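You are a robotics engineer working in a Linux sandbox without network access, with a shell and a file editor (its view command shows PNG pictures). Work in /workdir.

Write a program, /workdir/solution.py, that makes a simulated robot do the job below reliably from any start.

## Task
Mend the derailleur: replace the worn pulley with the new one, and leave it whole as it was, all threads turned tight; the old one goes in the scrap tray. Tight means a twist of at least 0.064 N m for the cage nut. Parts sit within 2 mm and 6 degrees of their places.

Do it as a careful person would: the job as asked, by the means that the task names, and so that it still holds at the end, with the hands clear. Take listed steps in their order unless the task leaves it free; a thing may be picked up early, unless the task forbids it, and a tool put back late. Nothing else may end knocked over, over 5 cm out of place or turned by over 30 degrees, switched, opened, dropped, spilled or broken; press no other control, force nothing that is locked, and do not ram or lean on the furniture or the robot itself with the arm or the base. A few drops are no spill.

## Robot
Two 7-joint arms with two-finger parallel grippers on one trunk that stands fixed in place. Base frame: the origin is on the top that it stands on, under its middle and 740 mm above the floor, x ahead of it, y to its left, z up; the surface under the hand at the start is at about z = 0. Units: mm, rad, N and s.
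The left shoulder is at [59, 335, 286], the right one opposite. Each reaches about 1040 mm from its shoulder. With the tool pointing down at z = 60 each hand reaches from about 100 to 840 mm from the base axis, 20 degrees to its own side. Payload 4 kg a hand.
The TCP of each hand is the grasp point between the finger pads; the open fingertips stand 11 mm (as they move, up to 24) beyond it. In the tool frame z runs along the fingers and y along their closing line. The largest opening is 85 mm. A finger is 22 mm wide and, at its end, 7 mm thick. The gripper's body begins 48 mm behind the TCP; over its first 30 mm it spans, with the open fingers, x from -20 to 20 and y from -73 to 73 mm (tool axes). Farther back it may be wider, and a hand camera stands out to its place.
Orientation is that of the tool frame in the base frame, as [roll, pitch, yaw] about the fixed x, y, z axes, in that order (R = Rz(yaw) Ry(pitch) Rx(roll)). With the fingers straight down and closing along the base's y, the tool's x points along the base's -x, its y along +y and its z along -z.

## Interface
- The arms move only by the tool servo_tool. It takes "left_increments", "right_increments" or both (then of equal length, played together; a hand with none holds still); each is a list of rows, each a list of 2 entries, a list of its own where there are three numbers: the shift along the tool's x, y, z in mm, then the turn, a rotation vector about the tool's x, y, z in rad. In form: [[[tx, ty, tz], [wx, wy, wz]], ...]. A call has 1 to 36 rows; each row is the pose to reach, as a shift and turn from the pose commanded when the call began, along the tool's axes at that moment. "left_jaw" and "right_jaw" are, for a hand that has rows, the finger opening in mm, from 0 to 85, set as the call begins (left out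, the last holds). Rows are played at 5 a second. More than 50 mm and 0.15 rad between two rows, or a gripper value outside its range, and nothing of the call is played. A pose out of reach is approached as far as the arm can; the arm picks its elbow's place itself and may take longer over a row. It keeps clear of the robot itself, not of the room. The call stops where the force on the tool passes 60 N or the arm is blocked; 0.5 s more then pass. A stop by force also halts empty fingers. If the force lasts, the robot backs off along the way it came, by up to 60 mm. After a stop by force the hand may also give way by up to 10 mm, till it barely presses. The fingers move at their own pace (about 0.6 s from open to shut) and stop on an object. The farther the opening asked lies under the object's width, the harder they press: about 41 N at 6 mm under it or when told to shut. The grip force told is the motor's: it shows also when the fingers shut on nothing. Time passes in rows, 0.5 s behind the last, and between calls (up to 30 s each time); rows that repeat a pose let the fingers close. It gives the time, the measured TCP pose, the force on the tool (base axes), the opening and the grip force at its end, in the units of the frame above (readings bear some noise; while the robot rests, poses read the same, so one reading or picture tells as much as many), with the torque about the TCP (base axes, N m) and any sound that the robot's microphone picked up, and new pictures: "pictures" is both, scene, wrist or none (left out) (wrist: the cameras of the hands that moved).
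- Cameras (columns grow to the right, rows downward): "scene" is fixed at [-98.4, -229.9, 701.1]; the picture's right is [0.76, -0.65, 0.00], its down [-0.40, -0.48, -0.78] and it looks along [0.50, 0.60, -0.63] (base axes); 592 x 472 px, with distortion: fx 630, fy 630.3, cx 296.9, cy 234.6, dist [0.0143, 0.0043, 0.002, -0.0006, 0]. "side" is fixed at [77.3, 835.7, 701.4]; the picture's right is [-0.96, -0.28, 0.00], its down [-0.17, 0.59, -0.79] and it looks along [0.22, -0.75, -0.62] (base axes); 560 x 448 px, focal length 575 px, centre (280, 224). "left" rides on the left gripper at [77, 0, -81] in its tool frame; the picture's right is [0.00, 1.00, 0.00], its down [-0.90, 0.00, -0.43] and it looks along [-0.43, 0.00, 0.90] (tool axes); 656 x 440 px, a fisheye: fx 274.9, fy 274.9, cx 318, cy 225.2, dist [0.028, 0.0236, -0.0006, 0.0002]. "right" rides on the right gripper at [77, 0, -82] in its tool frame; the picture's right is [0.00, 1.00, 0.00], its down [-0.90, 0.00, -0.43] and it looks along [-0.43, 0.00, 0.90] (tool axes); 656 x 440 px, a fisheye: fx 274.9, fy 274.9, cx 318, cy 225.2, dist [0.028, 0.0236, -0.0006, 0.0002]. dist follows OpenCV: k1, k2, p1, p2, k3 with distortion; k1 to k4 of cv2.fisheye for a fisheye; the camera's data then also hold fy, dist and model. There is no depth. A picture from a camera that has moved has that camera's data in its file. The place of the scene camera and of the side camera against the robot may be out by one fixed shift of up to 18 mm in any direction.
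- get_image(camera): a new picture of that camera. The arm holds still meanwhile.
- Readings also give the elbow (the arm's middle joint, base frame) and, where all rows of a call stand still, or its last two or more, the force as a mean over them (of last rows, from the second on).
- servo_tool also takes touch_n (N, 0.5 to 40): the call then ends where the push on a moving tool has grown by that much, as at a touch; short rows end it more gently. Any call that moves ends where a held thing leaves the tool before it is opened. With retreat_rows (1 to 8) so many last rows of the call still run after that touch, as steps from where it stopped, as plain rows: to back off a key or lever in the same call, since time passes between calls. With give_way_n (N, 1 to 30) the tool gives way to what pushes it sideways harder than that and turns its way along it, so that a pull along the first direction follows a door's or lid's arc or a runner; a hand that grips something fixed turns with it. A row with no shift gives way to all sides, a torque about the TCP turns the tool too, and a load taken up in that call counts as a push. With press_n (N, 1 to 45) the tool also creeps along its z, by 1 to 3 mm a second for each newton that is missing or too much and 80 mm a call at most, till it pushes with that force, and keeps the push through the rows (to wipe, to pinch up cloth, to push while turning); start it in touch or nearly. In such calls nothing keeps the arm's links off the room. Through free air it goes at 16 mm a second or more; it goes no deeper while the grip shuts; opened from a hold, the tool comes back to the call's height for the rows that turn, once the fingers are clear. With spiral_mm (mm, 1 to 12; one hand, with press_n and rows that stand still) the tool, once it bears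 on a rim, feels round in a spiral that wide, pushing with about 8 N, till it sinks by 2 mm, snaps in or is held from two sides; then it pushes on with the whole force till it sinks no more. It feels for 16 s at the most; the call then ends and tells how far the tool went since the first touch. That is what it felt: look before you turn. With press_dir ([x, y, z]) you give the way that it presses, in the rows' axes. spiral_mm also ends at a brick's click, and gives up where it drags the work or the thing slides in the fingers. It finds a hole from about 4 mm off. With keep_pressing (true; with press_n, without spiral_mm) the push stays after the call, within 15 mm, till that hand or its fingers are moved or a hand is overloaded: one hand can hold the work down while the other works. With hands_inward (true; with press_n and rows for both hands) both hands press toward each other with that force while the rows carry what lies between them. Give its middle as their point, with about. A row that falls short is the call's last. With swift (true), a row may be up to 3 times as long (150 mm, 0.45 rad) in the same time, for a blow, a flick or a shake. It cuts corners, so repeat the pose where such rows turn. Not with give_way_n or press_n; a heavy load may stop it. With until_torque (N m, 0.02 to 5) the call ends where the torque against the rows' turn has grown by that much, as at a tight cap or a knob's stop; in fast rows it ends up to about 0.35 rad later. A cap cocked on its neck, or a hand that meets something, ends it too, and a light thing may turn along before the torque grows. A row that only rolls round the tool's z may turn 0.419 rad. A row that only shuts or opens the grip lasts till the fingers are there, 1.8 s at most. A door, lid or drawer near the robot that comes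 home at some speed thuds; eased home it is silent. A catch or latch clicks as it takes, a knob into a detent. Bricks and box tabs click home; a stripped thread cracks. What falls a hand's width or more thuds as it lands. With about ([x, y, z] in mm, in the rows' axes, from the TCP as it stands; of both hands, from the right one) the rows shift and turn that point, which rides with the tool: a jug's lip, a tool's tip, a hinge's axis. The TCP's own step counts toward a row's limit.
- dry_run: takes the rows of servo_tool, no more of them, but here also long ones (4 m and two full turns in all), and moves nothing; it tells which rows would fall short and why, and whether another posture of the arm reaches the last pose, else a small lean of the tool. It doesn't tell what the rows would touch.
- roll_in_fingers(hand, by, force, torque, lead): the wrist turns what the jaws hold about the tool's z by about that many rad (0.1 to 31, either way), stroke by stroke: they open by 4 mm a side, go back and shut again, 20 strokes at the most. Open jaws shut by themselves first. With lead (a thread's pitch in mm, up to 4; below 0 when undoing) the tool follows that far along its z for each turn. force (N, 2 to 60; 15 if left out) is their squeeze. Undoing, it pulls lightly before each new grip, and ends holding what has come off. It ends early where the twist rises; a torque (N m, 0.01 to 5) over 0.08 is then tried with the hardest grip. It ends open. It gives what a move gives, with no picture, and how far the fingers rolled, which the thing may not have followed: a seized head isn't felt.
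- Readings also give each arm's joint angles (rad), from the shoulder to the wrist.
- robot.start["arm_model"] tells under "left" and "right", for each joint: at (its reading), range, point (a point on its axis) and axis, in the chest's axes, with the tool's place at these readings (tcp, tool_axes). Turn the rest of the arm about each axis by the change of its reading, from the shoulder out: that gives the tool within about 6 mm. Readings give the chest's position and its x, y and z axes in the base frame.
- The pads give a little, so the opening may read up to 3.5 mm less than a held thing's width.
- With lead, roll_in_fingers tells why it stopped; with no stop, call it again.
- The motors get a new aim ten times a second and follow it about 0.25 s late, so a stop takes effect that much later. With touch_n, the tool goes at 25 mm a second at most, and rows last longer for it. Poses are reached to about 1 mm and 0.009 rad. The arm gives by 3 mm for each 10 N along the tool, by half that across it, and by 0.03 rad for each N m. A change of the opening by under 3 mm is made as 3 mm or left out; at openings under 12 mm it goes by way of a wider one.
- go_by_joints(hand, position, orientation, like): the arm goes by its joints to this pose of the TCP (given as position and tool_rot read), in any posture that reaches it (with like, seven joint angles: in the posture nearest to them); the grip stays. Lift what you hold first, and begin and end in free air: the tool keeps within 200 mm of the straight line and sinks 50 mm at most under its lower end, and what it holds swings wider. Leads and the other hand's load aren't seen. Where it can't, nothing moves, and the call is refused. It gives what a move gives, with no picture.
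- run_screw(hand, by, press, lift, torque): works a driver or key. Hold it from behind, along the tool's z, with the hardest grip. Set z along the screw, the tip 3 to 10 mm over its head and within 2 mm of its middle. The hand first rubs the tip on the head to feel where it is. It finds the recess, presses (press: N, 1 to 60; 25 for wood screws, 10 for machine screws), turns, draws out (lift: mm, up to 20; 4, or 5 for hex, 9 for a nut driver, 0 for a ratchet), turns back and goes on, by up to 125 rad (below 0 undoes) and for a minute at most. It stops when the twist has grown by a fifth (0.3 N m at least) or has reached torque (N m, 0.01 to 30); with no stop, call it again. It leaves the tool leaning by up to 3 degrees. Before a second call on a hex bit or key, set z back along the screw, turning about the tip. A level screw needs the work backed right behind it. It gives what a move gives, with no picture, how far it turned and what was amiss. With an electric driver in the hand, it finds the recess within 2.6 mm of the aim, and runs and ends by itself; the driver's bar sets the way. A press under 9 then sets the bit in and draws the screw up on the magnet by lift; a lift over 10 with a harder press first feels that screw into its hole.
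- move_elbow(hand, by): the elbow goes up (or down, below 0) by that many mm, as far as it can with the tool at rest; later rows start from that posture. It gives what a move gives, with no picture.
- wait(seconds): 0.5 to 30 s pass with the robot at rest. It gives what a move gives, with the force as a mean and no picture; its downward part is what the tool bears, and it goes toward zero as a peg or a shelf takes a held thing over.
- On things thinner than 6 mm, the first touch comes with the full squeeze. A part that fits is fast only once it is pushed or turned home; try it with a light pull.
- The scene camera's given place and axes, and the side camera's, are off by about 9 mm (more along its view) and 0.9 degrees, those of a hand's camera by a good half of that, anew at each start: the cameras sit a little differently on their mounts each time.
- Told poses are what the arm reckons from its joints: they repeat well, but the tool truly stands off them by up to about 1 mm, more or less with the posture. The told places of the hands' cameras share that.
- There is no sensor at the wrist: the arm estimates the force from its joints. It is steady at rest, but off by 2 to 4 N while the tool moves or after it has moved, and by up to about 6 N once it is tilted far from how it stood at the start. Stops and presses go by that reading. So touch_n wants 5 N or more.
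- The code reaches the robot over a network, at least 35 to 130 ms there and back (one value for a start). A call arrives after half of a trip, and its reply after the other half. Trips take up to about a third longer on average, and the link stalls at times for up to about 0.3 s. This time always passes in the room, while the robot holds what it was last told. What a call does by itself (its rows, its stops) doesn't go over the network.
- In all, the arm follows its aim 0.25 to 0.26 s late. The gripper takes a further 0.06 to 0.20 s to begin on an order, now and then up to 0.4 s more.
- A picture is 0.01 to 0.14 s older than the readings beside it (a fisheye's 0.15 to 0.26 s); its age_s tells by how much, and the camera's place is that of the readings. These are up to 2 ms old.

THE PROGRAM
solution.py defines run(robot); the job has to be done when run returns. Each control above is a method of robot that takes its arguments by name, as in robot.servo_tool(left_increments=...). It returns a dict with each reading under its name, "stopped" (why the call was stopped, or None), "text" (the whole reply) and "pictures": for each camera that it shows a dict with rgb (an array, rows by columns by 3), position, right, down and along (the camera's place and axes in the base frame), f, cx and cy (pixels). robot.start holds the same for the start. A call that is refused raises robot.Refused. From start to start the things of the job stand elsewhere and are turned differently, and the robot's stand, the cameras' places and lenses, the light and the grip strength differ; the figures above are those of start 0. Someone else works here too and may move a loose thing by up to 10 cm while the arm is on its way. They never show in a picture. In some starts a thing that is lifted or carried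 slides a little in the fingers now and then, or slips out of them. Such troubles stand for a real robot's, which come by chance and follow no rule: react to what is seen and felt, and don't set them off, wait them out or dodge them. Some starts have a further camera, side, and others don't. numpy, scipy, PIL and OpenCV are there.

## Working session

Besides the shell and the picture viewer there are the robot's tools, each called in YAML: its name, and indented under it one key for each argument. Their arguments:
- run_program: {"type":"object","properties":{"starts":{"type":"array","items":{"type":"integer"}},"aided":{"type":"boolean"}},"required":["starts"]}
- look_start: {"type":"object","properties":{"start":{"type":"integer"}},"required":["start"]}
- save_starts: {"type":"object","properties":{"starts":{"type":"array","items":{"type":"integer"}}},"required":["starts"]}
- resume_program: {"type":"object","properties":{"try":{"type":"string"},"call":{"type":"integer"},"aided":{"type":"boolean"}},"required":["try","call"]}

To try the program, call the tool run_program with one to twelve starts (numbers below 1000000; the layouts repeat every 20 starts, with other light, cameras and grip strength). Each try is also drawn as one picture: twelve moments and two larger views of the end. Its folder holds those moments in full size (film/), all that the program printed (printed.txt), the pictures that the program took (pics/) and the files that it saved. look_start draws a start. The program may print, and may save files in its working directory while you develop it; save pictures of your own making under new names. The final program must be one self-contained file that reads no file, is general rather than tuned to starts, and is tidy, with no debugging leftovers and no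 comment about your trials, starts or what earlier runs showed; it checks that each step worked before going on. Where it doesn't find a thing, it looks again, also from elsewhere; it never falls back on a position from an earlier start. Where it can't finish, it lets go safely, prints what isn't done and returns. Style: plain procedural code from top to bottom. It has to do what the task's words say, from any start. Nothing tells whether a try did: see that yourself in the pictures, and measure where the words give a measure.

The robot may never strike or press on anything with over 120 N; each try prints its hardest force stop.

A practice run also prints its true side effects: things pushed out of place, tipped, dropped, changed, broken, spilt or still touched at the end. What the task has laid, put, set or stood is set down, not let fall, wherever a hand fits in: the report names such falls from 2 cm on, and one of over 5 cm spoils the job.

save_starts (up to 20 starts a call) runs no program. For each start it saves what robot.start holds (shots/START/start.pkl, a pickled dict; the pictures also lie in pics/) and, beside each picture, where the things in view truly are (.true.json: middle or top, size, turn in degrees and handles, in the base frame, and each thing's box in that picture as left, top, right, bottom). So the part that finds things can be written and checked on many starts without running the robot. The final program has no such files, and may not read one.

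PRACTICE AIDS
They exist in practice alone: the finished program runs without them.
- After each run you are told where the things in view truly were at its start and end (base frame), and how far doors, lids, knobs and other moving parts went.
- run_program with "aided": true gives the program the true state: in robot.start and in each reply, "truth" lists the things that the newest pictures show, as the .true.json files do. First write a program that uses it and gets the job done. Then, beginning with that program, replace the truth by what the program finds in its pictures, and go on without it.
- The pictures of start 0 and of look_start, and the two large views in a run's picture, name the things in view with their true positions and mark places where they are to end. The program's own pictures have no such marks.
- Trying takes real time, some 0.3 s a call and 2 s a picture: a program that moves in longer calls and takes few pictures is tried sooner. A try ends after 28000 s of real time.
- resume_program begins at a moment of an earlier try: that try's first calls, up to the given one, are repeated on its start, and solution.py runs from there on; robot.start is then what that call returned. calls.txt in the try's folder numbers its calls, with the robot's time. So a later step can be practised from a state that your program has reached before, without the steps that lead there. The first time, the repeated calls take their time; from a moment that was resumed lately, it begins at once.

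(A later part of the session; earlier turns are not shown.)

run_program:
  starts: [60,63,65,69,70,71,73,77]
  aided: true

```text
start 60: the program crashed; ended at 631 s after 414 calls; force stops 0; side effects: dr plate is still touched; picture: runs/019_start60/film.png
truly, at the start (base frame, mm): dust shield middle [315.0, 332.0, 88.0], turned -90.0 degrees; pulley middle [205.0, 180.0, 21.0], turned -90.0 degrees; pulley middle [315.0, 268.0, 82.0], turned -90.0 degrees; outer cage plate middle [315.0, 300.0, 92.0], turned -90.0 degrees; cage nut middle [315.0, 332.0, 98.0], turned -90.0 degrees; cage nut middle [315.0, 268.0, 98.0], turned -90.0 degrees; worn pulley middle [315.0, 332.0, 82.0], turned -90.0 degrees; scrap tray top [325.0, 142.0, 13.0], turned -90.0 degrees; pedal cage frame middle [385.0, -5.0, 65.0], turned -90.0 degrees; derailleur leaflet middle [560.0, 312.0, 133.0], turned -90.0 degrees; tread block middle [390.0, -102.0, 53.0], turned -90.0 degrees; tread block middle [310.0, -102.0, 53.0], turned -90.0 degrees; outer end plate middle [315.0, -5.0, 20.0], turned -90.0 degrees; derailleur stand middle [315.0, 295.0, 56.0], turned -90.0 degrees; chrome barrel middle [245.0, -102.0, 52.0], turned -90.0 degrees; black dust cap middle [248.0, -5.0, 22.0], turned -90.0 degrees
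truly, at the end (base frame, mm): dust shield middle [315.0, 332.0, 88.0], turned -90.0 degrees; pulley middle [205.0, 179.0, 21.0], turned -90.0 degrees; dust shield middle [315.0, 268.0, 88.0], turned -90.0 degrees; pulley middle [315.0, 267.0, 82.0], turned -90.0 degrees; outer cage plate middle [218.0, 117.0, 77.0], turned -179.0 degrees; cage nut middle [360.0, 399.0, 14.0], turned 29.0 degrees; cage nut middle [405.0, 384.0, 14.0], turned -150.0 degrees; worn pulley middle [315.0, 331.0, 82.0], turned -90.0 degrees; scrap tray top [325.0, 142.0, 13.0], turned -90.0 degrees; brass block nut middle [190.0, 25.0, 21.0], turned -90.0 degrees; scrap tray middle [325.0, 142.0, 22.0], turned -90.0 degrees; black dust cap middle [248.0, -5.0, 22.0], turned -90.0 degrees; brass block nut middle [190.0, -35.0, 21.0], turned -90.0 degrees; outer end plate middle [315.0, -5.0, 20.0], turned -90.0 degrees; block board middle [290.0, -40.0, 14.0], turned -90.0 degrees; pedal cage frame middle [385.0, -5.0, 65.0], turned -90.0 degrees
first  park DROP L t- (48,108,14 t90 e0) f+
second park DROP L t- (78,70,15 t0 e2) f+
Not finished: Refused('row 1 steps farther than a row can; nothing moved')
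Not done: take off the cage plate, take off the dust shield, scrap the worn pulley, fit the new pulley, fit the dust shield, fit the cage plate, fit the first cage nut, fit the second cage nut
Traceback (most recent call last):
  File "solution.py", line 1292, in run
    let_go(job)
    ~~~~~~^^^^^
  File "solution.py", line 1266, in let_go
    feel(job, job.level - PLATE_OVER_TABLE, step=4)
    ~~~~^^^^^^^^^^^^^^^^^^^^^^^^^^^^^^^^^^^^^^^^^^^
  File "solution.py", line 408, in feel
    return bool(move(job, at(job.p, z), step=step, touch_n=force))
                ~~~~^^^^^^^^^^^^^^^^^^^^^^^^^^^^^^^^^^^^^^^^^^^^^
  File "solution.py", line 400, in move
    stopped = servo(job, rows, **options)
  File "solution.py", line 383, in servo
    reading = job.robot.servo_tool(left_increments=rows, **options)
Refused: row 1 steps farther than a row can; nothing moved

start 63: the program ran to its end; ended at 2084 s after 1279 calls; force stops 0; side effects: none; picture: runs/019_start63/film.png
truly, at the start (base frame, mm): dust shield middle [315.0, 382.0, 88.0], turned -90.0 degrees; pulley middle [205.0, 230.0, 21.0], turned -90.0 degrees; dust shield middle [315.0, 318.0, 88.0], turned -90.0 degrees; pulley middle [315.0, 318.0, 82.0], turned -90.0 degrees; outer cage plate middle [315.0, 350.0, 92.0], turned -90.0 degrees; cage nut middle [315.0, 382.0, 98.0], turned -90.0 degrees; cage nut middle [315.0, 318.0, 98.0], turned -90.0 degrees; worn pulley middle [315.0, 382.0, 82.0], turned -90.0 degrees; scrap tray top [325.0, 192.0, 13.0], turned -90.0 degrees; pedal cage frame middle [385.0, 45.0, 65.0], turned -90.0 degrees; derailleur leaflet middle [566.0, 344.0, 133.0], turned -92.0 degrees; tread block middle [390.0, -52.0, 53.0], turned -90.0 degrees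; tread block middle [310.0, -52.0, 53.0], turned -90.0 degrees; outer end plate middle [315.0, 45.0, 20.0], turned -90.0 degrees; chrome barrel middle [245.0, -52.0, 52.0], turned -90.0 degrees; black dust cap middle [248.0, 45.0, 22.0], turned -90.0 degrees
truly, at the end (base frame, mm): dust shield middle [315.0, 382.0, 88.0], turned -128.0 degrees; pulley middle [316.0, 383.0, 82.0], turned 0.0 degrees; dust shield middle [315.0, 319.0, 88.0], turned -90.0 degrees; pulley middle [315.0, 319.0, 82.0], turned -90.0 degrees; outer cage plate middle [315.0, 351.0, 92.0], turned -91.0 degrees; cage nut middle [315.0, 383.0, 98.0], turned -122.0 degrees; cage nut middle [315.0, 319.0, 98.0], turned 119.0 degrees; worn pulley middle [328.0, 190.0, 17.0], turned 89.0 degrees; scrap tray top [325.0, 191.0, 13.0], turned -90.0 degrees; derailleur stand middle [315.0, 346.0, 56.0], turned -90.0 degrees; derailleur board middle [300.0, 350.0, 11.0], turned -90.0 degrees; scrap tray middle [325.0, 191.0, 22.0], turned -90.0 degrees; derailleur leaflet middle [566.0, 344.0, 133.0], turned -92.0 degrees; pedal cage frame middle [385.0, 45.0, 65.0], turned -90.0 degrees; outer end plate middle [315.0, 45.0, 20.0], turned -90.0 degrees; brass block nut middle [190.0, 75.0, 21.0], turned -90.0 degrees
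first  park DROP L t- (138,98,6 t0 e1) f+
dust s park DROP L t- (-31,96,12 t0 e2) f+
worn p scra DROP L t- (5,-91,21 t0 e9) f- (16,-91,23 t0 e10) f+
cage p put_ t- (102,-136,14 t0 e4) f+ DROP L t- (0,-19,101 t15 e1) f+
first  put_ DROP L t- (-43,-23,35 t90 e1) f+ t- (42,96,15 t90 e0) f+
second put_ DROP L t- (3,-73,17 t90 e2) f+ t- (40,95,16 t90 e1) f+
The derailleur is mended.

start 65: the program ran to its end; ended at 2006 s after 1143 calls; force stops 0; side effects: none; picture: runs/019_start65/film.png
truly, at the start (base frame, mm): dust shield middle [365.0, 82.0, 88.0], turned -90.0 degrees; pulley middle [255.0, -70.0, 21.0], turned -90.0 degrees; dust shield middle [365.0, 18.0, 88.0], turned -90.0 degrees; pulley middle [365.0, 18.0, 82.0], turned -90.0 degrees; outer cage plate middle [365.0, 50.0, 92.0], turned -90.0 degrees; cage nut middle [365.0, 82.0, 98.0], turned -90.0 degrees; cage nut middle [365.0, 18.0, 98.0], turned -90.0 degrees; worn pulley middle [365.0, 82.0, 82.0], turned -90.0 degrees; scrap tray top [365.0, -100.0, 13.0], turned -103.0 degrees; derailleur leaflet middle [618.0, 53.0, 133.0], turned -89.0 degrees; pedal cage frame middle [435.0, -255.0, 65.0], turned -90.0 degrees; outer end plate middle [365.0, -255.0, 20.0], turned -90.0 degrees; tread block middle [440.0, -352.0, 53.0], turned -90.0 degrees; scrap tray middle [365.0, -100.0, 22.0], turned -103.0 degrees; tread block middle [360.0, -352.0, 53.0], turned -90.0 degrees; derailleur stand middle [365.0, 45.0, 56.0], turned -90.0 degrees
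truly, at the end (base frame, mm): dust shield middle [366.0, 81.0, 88.0], turned -33.0 degrees; pulley middle [366.0, 81.0, 82.0], turned -82.0 degrees; dust shield middle [366.0, 18.0, 88.0], turned -90.0 degrees; pulley middle [366.0, 17.0, 82.0], turned -90.0 degrees; outer cage plate middle [366.0, 50.0, 92.0], turned 90.0 degrees; cage nut middle [365.0, 82.0, 98.0], turned 61.0 degrees; cage nut middle [366.0, 18.0, 98.0], turned -59.0 degrees; worn pulley middle [368.0, -105.0, 17.0], turned -102.0 degrees; scrap tray top [366.0, -101.0, 13.0], turned -103.0 degrees; derailleur stand middle [366.0, 45.0, 56.0], turned -90.0 degrees; derailleur board middle [351.0, 49.0, 11.0], turned -90.0 degrees; scrap tray middle [366.0, -101.0, 22.0], turned -103.0 degrees; derailleur leaflet middle [618.0, 53.0, 133.0], turned -89.0 degrees; pedal cage frame middle [435.0, -255.0, 65.0], turned -90.0 degrees; outer end plate middle [365.0, -255.0, 20.0], turned -90.0 degrees; brass block nut middle [240.0, -225.0, 21.0], turned -90.0 degrees
first  park DROP L t- (27,98,14 t0 e2) f+
second park DROP L t- (-63,-11,14 t0 e0) f+
cage p park DROP L t- (98,-42,14 t180 e3) f+
dust s park DROP L t- (-51,60,33 t1 e1) f+
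dust s put_ DROP L t- (-75,66,13 t0 e3) f- (-74,73,11 t0 e3) f- (-101,132,11 t0 e1) f- (-99,128,11 t0 e2) f+
second put_ DROP L t- (-38,-33,36 t0 e1) f+
The derailleur is mended.

start 69: the program ran to its end; ended at 1076 s after 765 calls; force stops 0; side effects: none; picture: runs/019_start69/film.png
truly, at the start (base frame, mm): dust shield middle [365.0, 332.0, 88.0], turned -90.0 degrees; pulley middle [255.0, 180.0, 21.0], turned -90.0 degrees; dust shield middle [365.0, 268.0, 88.0], turned -90.0 degrees; pulley middle [365.0, 268.0, 82.0], turned -90.0 degrees; outer cage plate middle [365.0, 300.0, 92.0], turned -90.0 degrees; cage nut middle [365.0, 332.0, 98.0], turned -90.0 degrees; cage nut middle [365.0, 268.0, 98.0], turned -90.0 degrees; worn pulley middle [365.0, 332.0, 82.0], turned -90.0 degrees; scrap tray top [375.0, 142.0, 13.0], turned -90.0 degrees; pedal cage frame middle [435.0, -5.0, 65.0], turned -90.0 degrees; tread block middle [360.0, -102.0, 53.0], turned -90.0 degrees; tread block middle [440.0, -102.0, 53.0], turned -90.0 degrees; outer end plate middle [365.0, -5.0, 20.0], turned -90.0 degrees; chrome barrel middle [295.0, -102.0, 52.0], turned -90.0 degrees; black dust cap middle [298.0, -5.0, 22.0], turned -90.0 degrees; scrap tray middle [375.0, 142.0, 22.0], turned -90.0 degrees
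truly, at the end (base frame, mm): dust shield middle [365.0, 331.0, 88.0], turned -90.0 degrees; pulley middle [255.0, 179.0, 21.0], turned -90.0 degrees; dust shield middle [365.0, 267.0, 88.0], turned -90.0 degrees; pulley middle [365.0, 267.0, 82.0], turned -90.0 degrees; outer cage plate middle [365.0, 299.0, 92.0], turned -90.0 degrees; cage nut middle [374.0, 388.0, 14.0], turned 90.0 degrees; cage nut middle [533.0, 346.0, 6.0], turned -90.0 degrees; worn pulley middle [365.0, 331.0, 82.0], turned -90.0 degrees; scrap tray top [375.0, 141.0, 13.0], turned -90.0 degrees; derailleur stand middle [365.0, 295.0, 56.0], turned -90.0 degrees; derailleur board middle [350.0, 299.0, 11.0], turned -90.0 degrees; scrap tray middle [375.0, 141.0, 22.0], turned -90.0 degrees; derailleur leaflet middle [634.0, 333.0, 133.0], turned -90.0 degrees; tread block middle [360.0, -102.0, 53.0], turned -90.0 degrees; chrome barrel middle [295.0, -102.0, 52.0], turned -90.0 degrees; tread block middle [440.0, -102.0, 53.0], turned -90.0 degrees
first  park DROP L t- (4,72,15 t0 e1) f+
second park DROP L t- (142,57,4 t90 e2) f- (150,54,4 t90 e2) f- (151,57,5 t90 e2) f- (153,55,5 t90 e3) f- (159,44,6 t90 e11) f- (159,46,5 t90 e2) f- (159,50,6 t90 e7) f- (159,2,10 t90 e45) f- (159,5,10 t90 e41) f- (159,6,9 t90 e40) f- (159,12,8 t90 e35) f- (159,15,7 t90 e32) f- (159,52,6 t90 e11) f- (159,50,6 t90 e10)
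Not finished: Failed('the second cage nut could not be put in its place')
Not done: take off the second cage nut, take off the cage plate, take off the dust shield, scrap the worn pulley, fit the new pulley, fit the dust shield, fit the cage plate, fit the first cage nut, fit the second cage nut

start 70: the program crashed; ended at 1500 s after 1029 calls; force stops 0; side effects: dr nut is still touched; picture: runs/019_start70/film.png
truly, at the start (base frame, mm): dust shield middle [365.0, 432.0, 88.0], turned -90.0 degrees; pulley middle [255.0, 280.0, 21.0], turned -90.0 degrees; dust shield middle [365.0, 368.0, 88.0], turned -90.0 degrees; pulley middle [365.0, 368.0, 82.0], turned -90.0 degrees; outer cage plate middle [365.0, 400.0, 92.0], turned -90.0 degrees; cage nut middle [365.0, 432.0, 98.0], turned -90.0 degrees; cage nut middle [365.0, 368.0, 98.0], turned -90.0 degrees; worn pulley middle [365.0, 432.0, 82.0], turned -90.0 degrees; scrap tray top [375.0, 242.0, 13.0], turned -90.0 degrees; tread block middle [360.0, -2.0, 53.0], turned -90.0 degrees; tread block middle [440.0, -2.0, 53.0], turned -90.0 degrees; chrome barrel middle [295.0, -2.0, 52.0], turned -90.0 degrees; pedal cage frame middle [435.0, 95.0, 65.0], turned -90.0 degrees; outer end plate middle [365.0, 95.0, 20.0], turned -90.0 degrees; derailleur stand middle [365.0, 396.0, 56.0], turned -90.0 degrees; black dust cap middle [298.0, 95.0, 22.0], turned -90.0 degrees
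truly, at the end (base frame, mm): dust shield middle [365.0, 433.0, 88.0], turned -4.0 degrees; pulley middle [365.0, 432.0, 82.0], turned -16.0 degrees; dust shield middle [365.0, 368.0, 88.0], turned -90.0 degrees; pulley middle [365.0, 368.0, 82.0], turned -90.0 degrees; outer cage plate middle [365.0, 401.0, 92.0], turned 90.0 degrees; cage nut middle [282.0, 223.0, 130.0], turned 50.0 degrees; cage nut middle [280.0, 486.0, 14.0], turned 91.0 degrees; worn pulley middle [377.0, 239.0, 17.0], turned -160.0 degrees; scrap tray top [375.0, 242.0, 13.0], turned -90.0 degrees; brass block nut middle [240.0, 125.0, 21.0], turned -90.0 degrees; scrap tray middle [375.0, 242.0, 22.0], turned -90.0 degrees; black dust cap middle [298.0, 95.0, 22.0], turned -90.0 degrees; outer end plate middle [365.0, 95.0, 20.0], turned -90.0 degrees; brass block nut middle [240.0, 65.0, 21.0], turned -90.0 degrees; block board middle [340.0, 60.0, 14.0], turned -90.0 degrees; pedal cage frame middle [435.0, 95.0, 65.0], turned -90.0 degrees
first  park DROP L t- (17,63,35 t0 e1) f+
cage p park DROP L t- (-23,123,12 t0 e3) f+
worn p scra DROP L t- (16,-92,21 t170 e7) f+
dust s put_ DROP L t- (83,23,12 t180 e3) f+
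cage p put_ DROP L t- (-23,107,19 t0 e8) f+ t+
first  put_ DROP L t- (144,-73,4 t90 e4) f+ t- (40,97,16 t90 e3)
Not finished: Refused('row 1 steps farther than a row can; nothing moved')
Not done: fit the first cage nut, fit the second cage nut
Traceback (most recent call last):
  File "solution.py", line 1292, in run
    let_go(job)
    ~~~~~~^^^^^
  File "solution.py", line 1266, in let_go
    feel(job, job.level - PLATE_OVER_TABLE, step=4)
    ~~~~^^^^^^^^^^^^^^^^^^^^^^^^^^^^^^^^^^^^^^^^^^^
  File "solution.py", line 408, in feel
    return bool(move(job, at(job.p, z), step=step, touch_n=force))
                ~~~~^^^^^^^^^^^^^^^^^^^^^^^^^^^^^^^^^^^^^^^^^^^^^
  File "solution.py", line 400, in move
    stopped = servo(job, rows, **options)
  File "solution.py", line 383, in servo
    reading = job.robot.servo_tool(left_increments=rows, **options)
Refused: row 1 steps farther than a row can; nothing moved

start 71: the program ran to its end; ended at 1735 s after 1221 calls; force stops 0; side effects: none; picture: runs/019_start71/film.png
truly, at the start (base frame, mm): dust shield middle [315.0, 432.0, 88.0], turned -90.0 degrees; pulley middle [205.0, 280.0, 21.0], turned -90.0 degrees; dust shield middle [315.0, 368.0, 88.0], turned -90.0 degrees; pulley middle [315.0, 368.0, 82.0], turned -90.0 degrees; outer cage plate middle [315.0, 400.0, 92.0], turned -90.0 degrees; cage nut middle [315.0, 432.0, 98.0], turned -90.0 degrees; cage nut middle [315.0, 368.0, 98.0], turned -90.0 degrees; worn pulley middle [315.0, 432.0, 82.0], turned -90.0 degrees; scrap tray top [325.0, 242.0, 13.0], turned -90.0 degrees; tread block middle [390.0, -2.0, 53.0], turned -90.0 degrees; tread block middle [310.0, -2.0, 53.0], turned -90.0 degrees; pedal cage frame middle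 [385.0, 95.0, 65.0], turned -90.0 degrees; chrome barrel middle [245.0, -2.0, 52.0], turned -90.0 degrees; outer end plate middle [315.0, 95.0, 20.0], turned -90.0 degrees; block board middle [290.0, 60.0, 14.0], turned -90.0 degrees; black dust cap middle [248.0, 95.0, 22.0], turned -90.0 degrees
truly, at the end (base frame, mm): dust shield middle [315.0, 432.0, 88.0], turned -90.0 degrees; pulley middle [315.0, 431.0, 82.0], turned -49.0 degrees; dust shield middle [314.0, 368.0, 88.0], turned -98.0 degrees; pulley middle [314.0, 367.0, 82.0], turned -96.0 degrees; outer cage plate middle [315.0, 400.0, 92.0], turned 90.0 degrees; cage nut middle [359.0, 496.0, 15.0], turned 90.0 degrees; cage nut middle [405.0, 485.0, 14.0], turned 90.0 degrees; worn pulley middle [307.0, 253.0, 17.0], turned -116.0 degrees; scrap tray top [312.0, 258.0, 13.0], turned -114.0 degrees; derailleur stand middle [315.0, 395.0, 56.0], turned -90.0 degrees; derailleur board middle [300.0, 400.0, 11.0], turned -90.0 degrees; scrap tray middle [312.0, 258.0, 22.0], turned -114.0 degrees; derailleur leaflet middle [563.0, 399.0, 133.0], turned -90.0 degrees; tread block middle [390.0, -2.0, 53.0], turned -90.0 degrees; tread block middle [310.0, -2.0, 53.0], turned -90.0 degrees; pedal cage frame middle [385.0, 95.0, 65.0], turned -90.0 degrees
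cage p park DROP L t- (70,-62,14 t0 e3) f+
dust s park DROP L t- (-21,88,12 t0 e2) f+
new pu put_ DROP L t- (-69,-101,14 t0 e3) f+
first  put_ DROP L t- (26,-26,64 t90 e3) f- (26,-26,63 t90 e3) f+ t- (0,7,91 t90 e120) f- (0,7,92 t90 e120) f- (45,87,14 t90 e2) f+ t- (52,-112,15 t0 e201) f- (50,-113,16 t0 e202) f- (19,-22,77 t90 e135) f- (49,-113,16 t0 e203) f- (53,-113,16 t0 e201) f- (-40,-207,23 t90 e315) f- (-42,-206,23 t90 e314)
Not finished: Failed('the first cage nut could not be put in its place')
Not done: fit the first cage nut, fit the second cage nut

start 73: the program ran to its end; ended at 467 s after 271 calls; force stops 0; side effects: none; picture: runs/019_start73/film.png
truly, at the start (base frame, mm): dust shield middle [365.0, 282.0, 77.0], turned -90.0 degrees; dust shield middle [365.0, 282.0, 88.0], turned -90.0 degrees; pulley middle [255.0, 130.0, 21.0], turned -90.0 degrees; dust shield middle [365.0, 218.0, 77.0], turned -90.0 degrees; dust shield middle [365.0, 218.0, 88.0], turned -90.0 degrees; pulley middle [365.0, 218.0, 82.0], turned -90.0 degrees; outer cage plate middle [365.0, 250.0, 92.0], turned -90.0 degrees; cage nut middle [365.0, 282.0, 98.0], turned -90.0 degrees; cage nut middle [365.0, 218.0, 98.0], turned -90.0 degrees; worn pulley middle [365.0, 282.0, 82.0], turned -90.0 degrees; scrap tray top [375.0, 92.0, 13.0], turned -90.0 degrees; pedal cage frame middle [435.0, -55.0, 65.0], turned -90.0 degrees; scrap tray middle [375.0, 92.0, 22.0], turned -90.0 degrees; outer end plate middle [365.0, -55.0, 20.0], turned -90.0 degrees; black dust cap middle [298.0, -55.0, 22.0], turned -90.0 degrees; tread block middle [360.0, -152.0, 53.0], turned -90.0 degrees
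truly, at the end (base frame, mm): dust shield middle [364.0, 282.0, 88.0], turned -90.0 degrees; pulley middle [255.0, 129.0, 21.0], turned -90.0 degrees; dust shield middle [364.0, 218.0, 77.0], turned -90.0 degrees; dust shield middle [364.0, 218.0, 88.0], turned -90.0 degrees; pulley middle [364.0, 217.0, 82.0], turned -90.0 degrees; outer cage plate middle [364.0, 250.0, 92.0], turned -90.0 degrees; cage nut middle [408.0, 348.0, 14.0], turned 151.0 degrees; cage nut middle [475.0, 251.0, 14.0], turned 61.0 degrees; worn pulley middle [364.0, 281.0, 82.0], turned -90.0 degrees; scrap tray top [375.0, 92.0, 13.0], turned -90.0 degrees; derailleur leaflet middle [612.0, 272.0, 133.0], turned -90.0 degrees; derailleur stand middle [364.0, 245.0, 56.0], turned -90.0 degrees; derailleur board middle [350.0, 250.0, 11.0], turned -90.0 degrees; scrap tray middle [375.0, 92.0, 22.0], turned -90.0 degrees; tread block middle [360.0, -152.0, 53.0], turned -90.0 degrees; chrome barrel middle [295.0, -152.0, 52.0], turned -90.0 degrees
Not finished: Failed('the second cage nut could not be set down')
Not done: take off the second cage nut, take off the cage plate, take off the dust shield, scrap the worn pulley, fit the new pulley, fit the dust shield, fit the cage plate, fit the first cage nut, fit the second cage nut

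start 77: the program ran to its end; ended at 318 s after 189 calls; force stops 0; side effects: none; picture: runs/019_start77/film.png
truly, at the start (base frame, mm): pulley middle [255.0, -70.0, 21.0], turned -90.0 degrees; dust shield middle [365.0, 18.0, 88.0], turned -90.0 degrees; pulley middle [365.0, 18.0, 82.0], turned -90.0 degrees; outer cage plate middle [365.0, 50.0, 92.0], turned -90.0 degrees; cage nut middle [365.0, 82.0, 98.0], turned -90.0 degrees; cage nut middle [365.0, 18.0, 98.0], turned -90.0 degrees; worn pulley middle [365.0, 82.0, 82.0], turned -90.0 degrees; scrap tray top [375.0, -108.0, 13.0], turned -90.0 degrees; pedal cage frame middle [435.0, -255.0, 65.0], turned -90.0 degrees; scrap tray middle [375.0, -108.0, 22.0], turned -90.0 degrees; outer end plate middle [365.0, -255.0, 20.0], turned -90.0 degrees; tread block middle [440.0, -352.0, 53.0], turned -90.0 degrees; tread block middle [360.0, -352.0, 53.0], turned -90.0 degrees; black dust cap middle [298.0, -255.0, 22.0], turned -90.0 degrees; block board middle [340.0, -290.0, 14.0], turned -90.0 degrees; chrome barrel middle [295.0, -352.0, 52.0], turned -90.0 degrees
truly, at the end (base frame, mm): pulley middle [255.0, -71.0, 21.0], turned -90.0 degrees; dust shield middle [365.0, 18.0, 88.0], turned -89.0 degrees; pulley middle [365.0, 18.0, 82.0], turned -89.0 degrees; outer cage plate middle [364.0, 50.0, 92.0], turned -89.0 degrees; cage nut middle [465.0, -127.0, 14.0], turned 150.0 degrees; cage nut middle [365.0, 18.0, 98.0], turned -89.0 degrees; worn pulley middle [364.0, 82.0, 82.0], turned -89.0 degrees; scrap tray top [375.0, -108.0, 13.0], turned -90.0 degrees; pedal cage frame middle [435.0, -255.0, 65.0], turned -90.0 degrees; scrap tray middle [375.0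, -108.0, 22.0], turned -90.0 degrees; derailleur leaflet middle [619.0, 50.0, 133.0], turned -90.0 degrees; outer end plate middle [365.0, -255.0, 20.0], turned -90.0 degrees; tread block middle [440.0, -352.0, 53.0], turned -90.0 degrees; derailleur stand middle [365.0, 46.0, 56.0], turned -89.0 degrees; black dust cap middle [298.0, -255.0, 22.0], turned -90.0 degrees; tread block middle [360.0, -352.0, 53.0], turned -90.0 degrees
Not finished: Failed('the first cage nut could not be set down')
Not done: take off the first cage nut, take off the second cage nut, take off the cage plate, take off the dust shield, scrap the worn pulley, fit the new pulley, fit the dust shield, fit the cage plate, fit the first cage nut, fit the second cage nut
```

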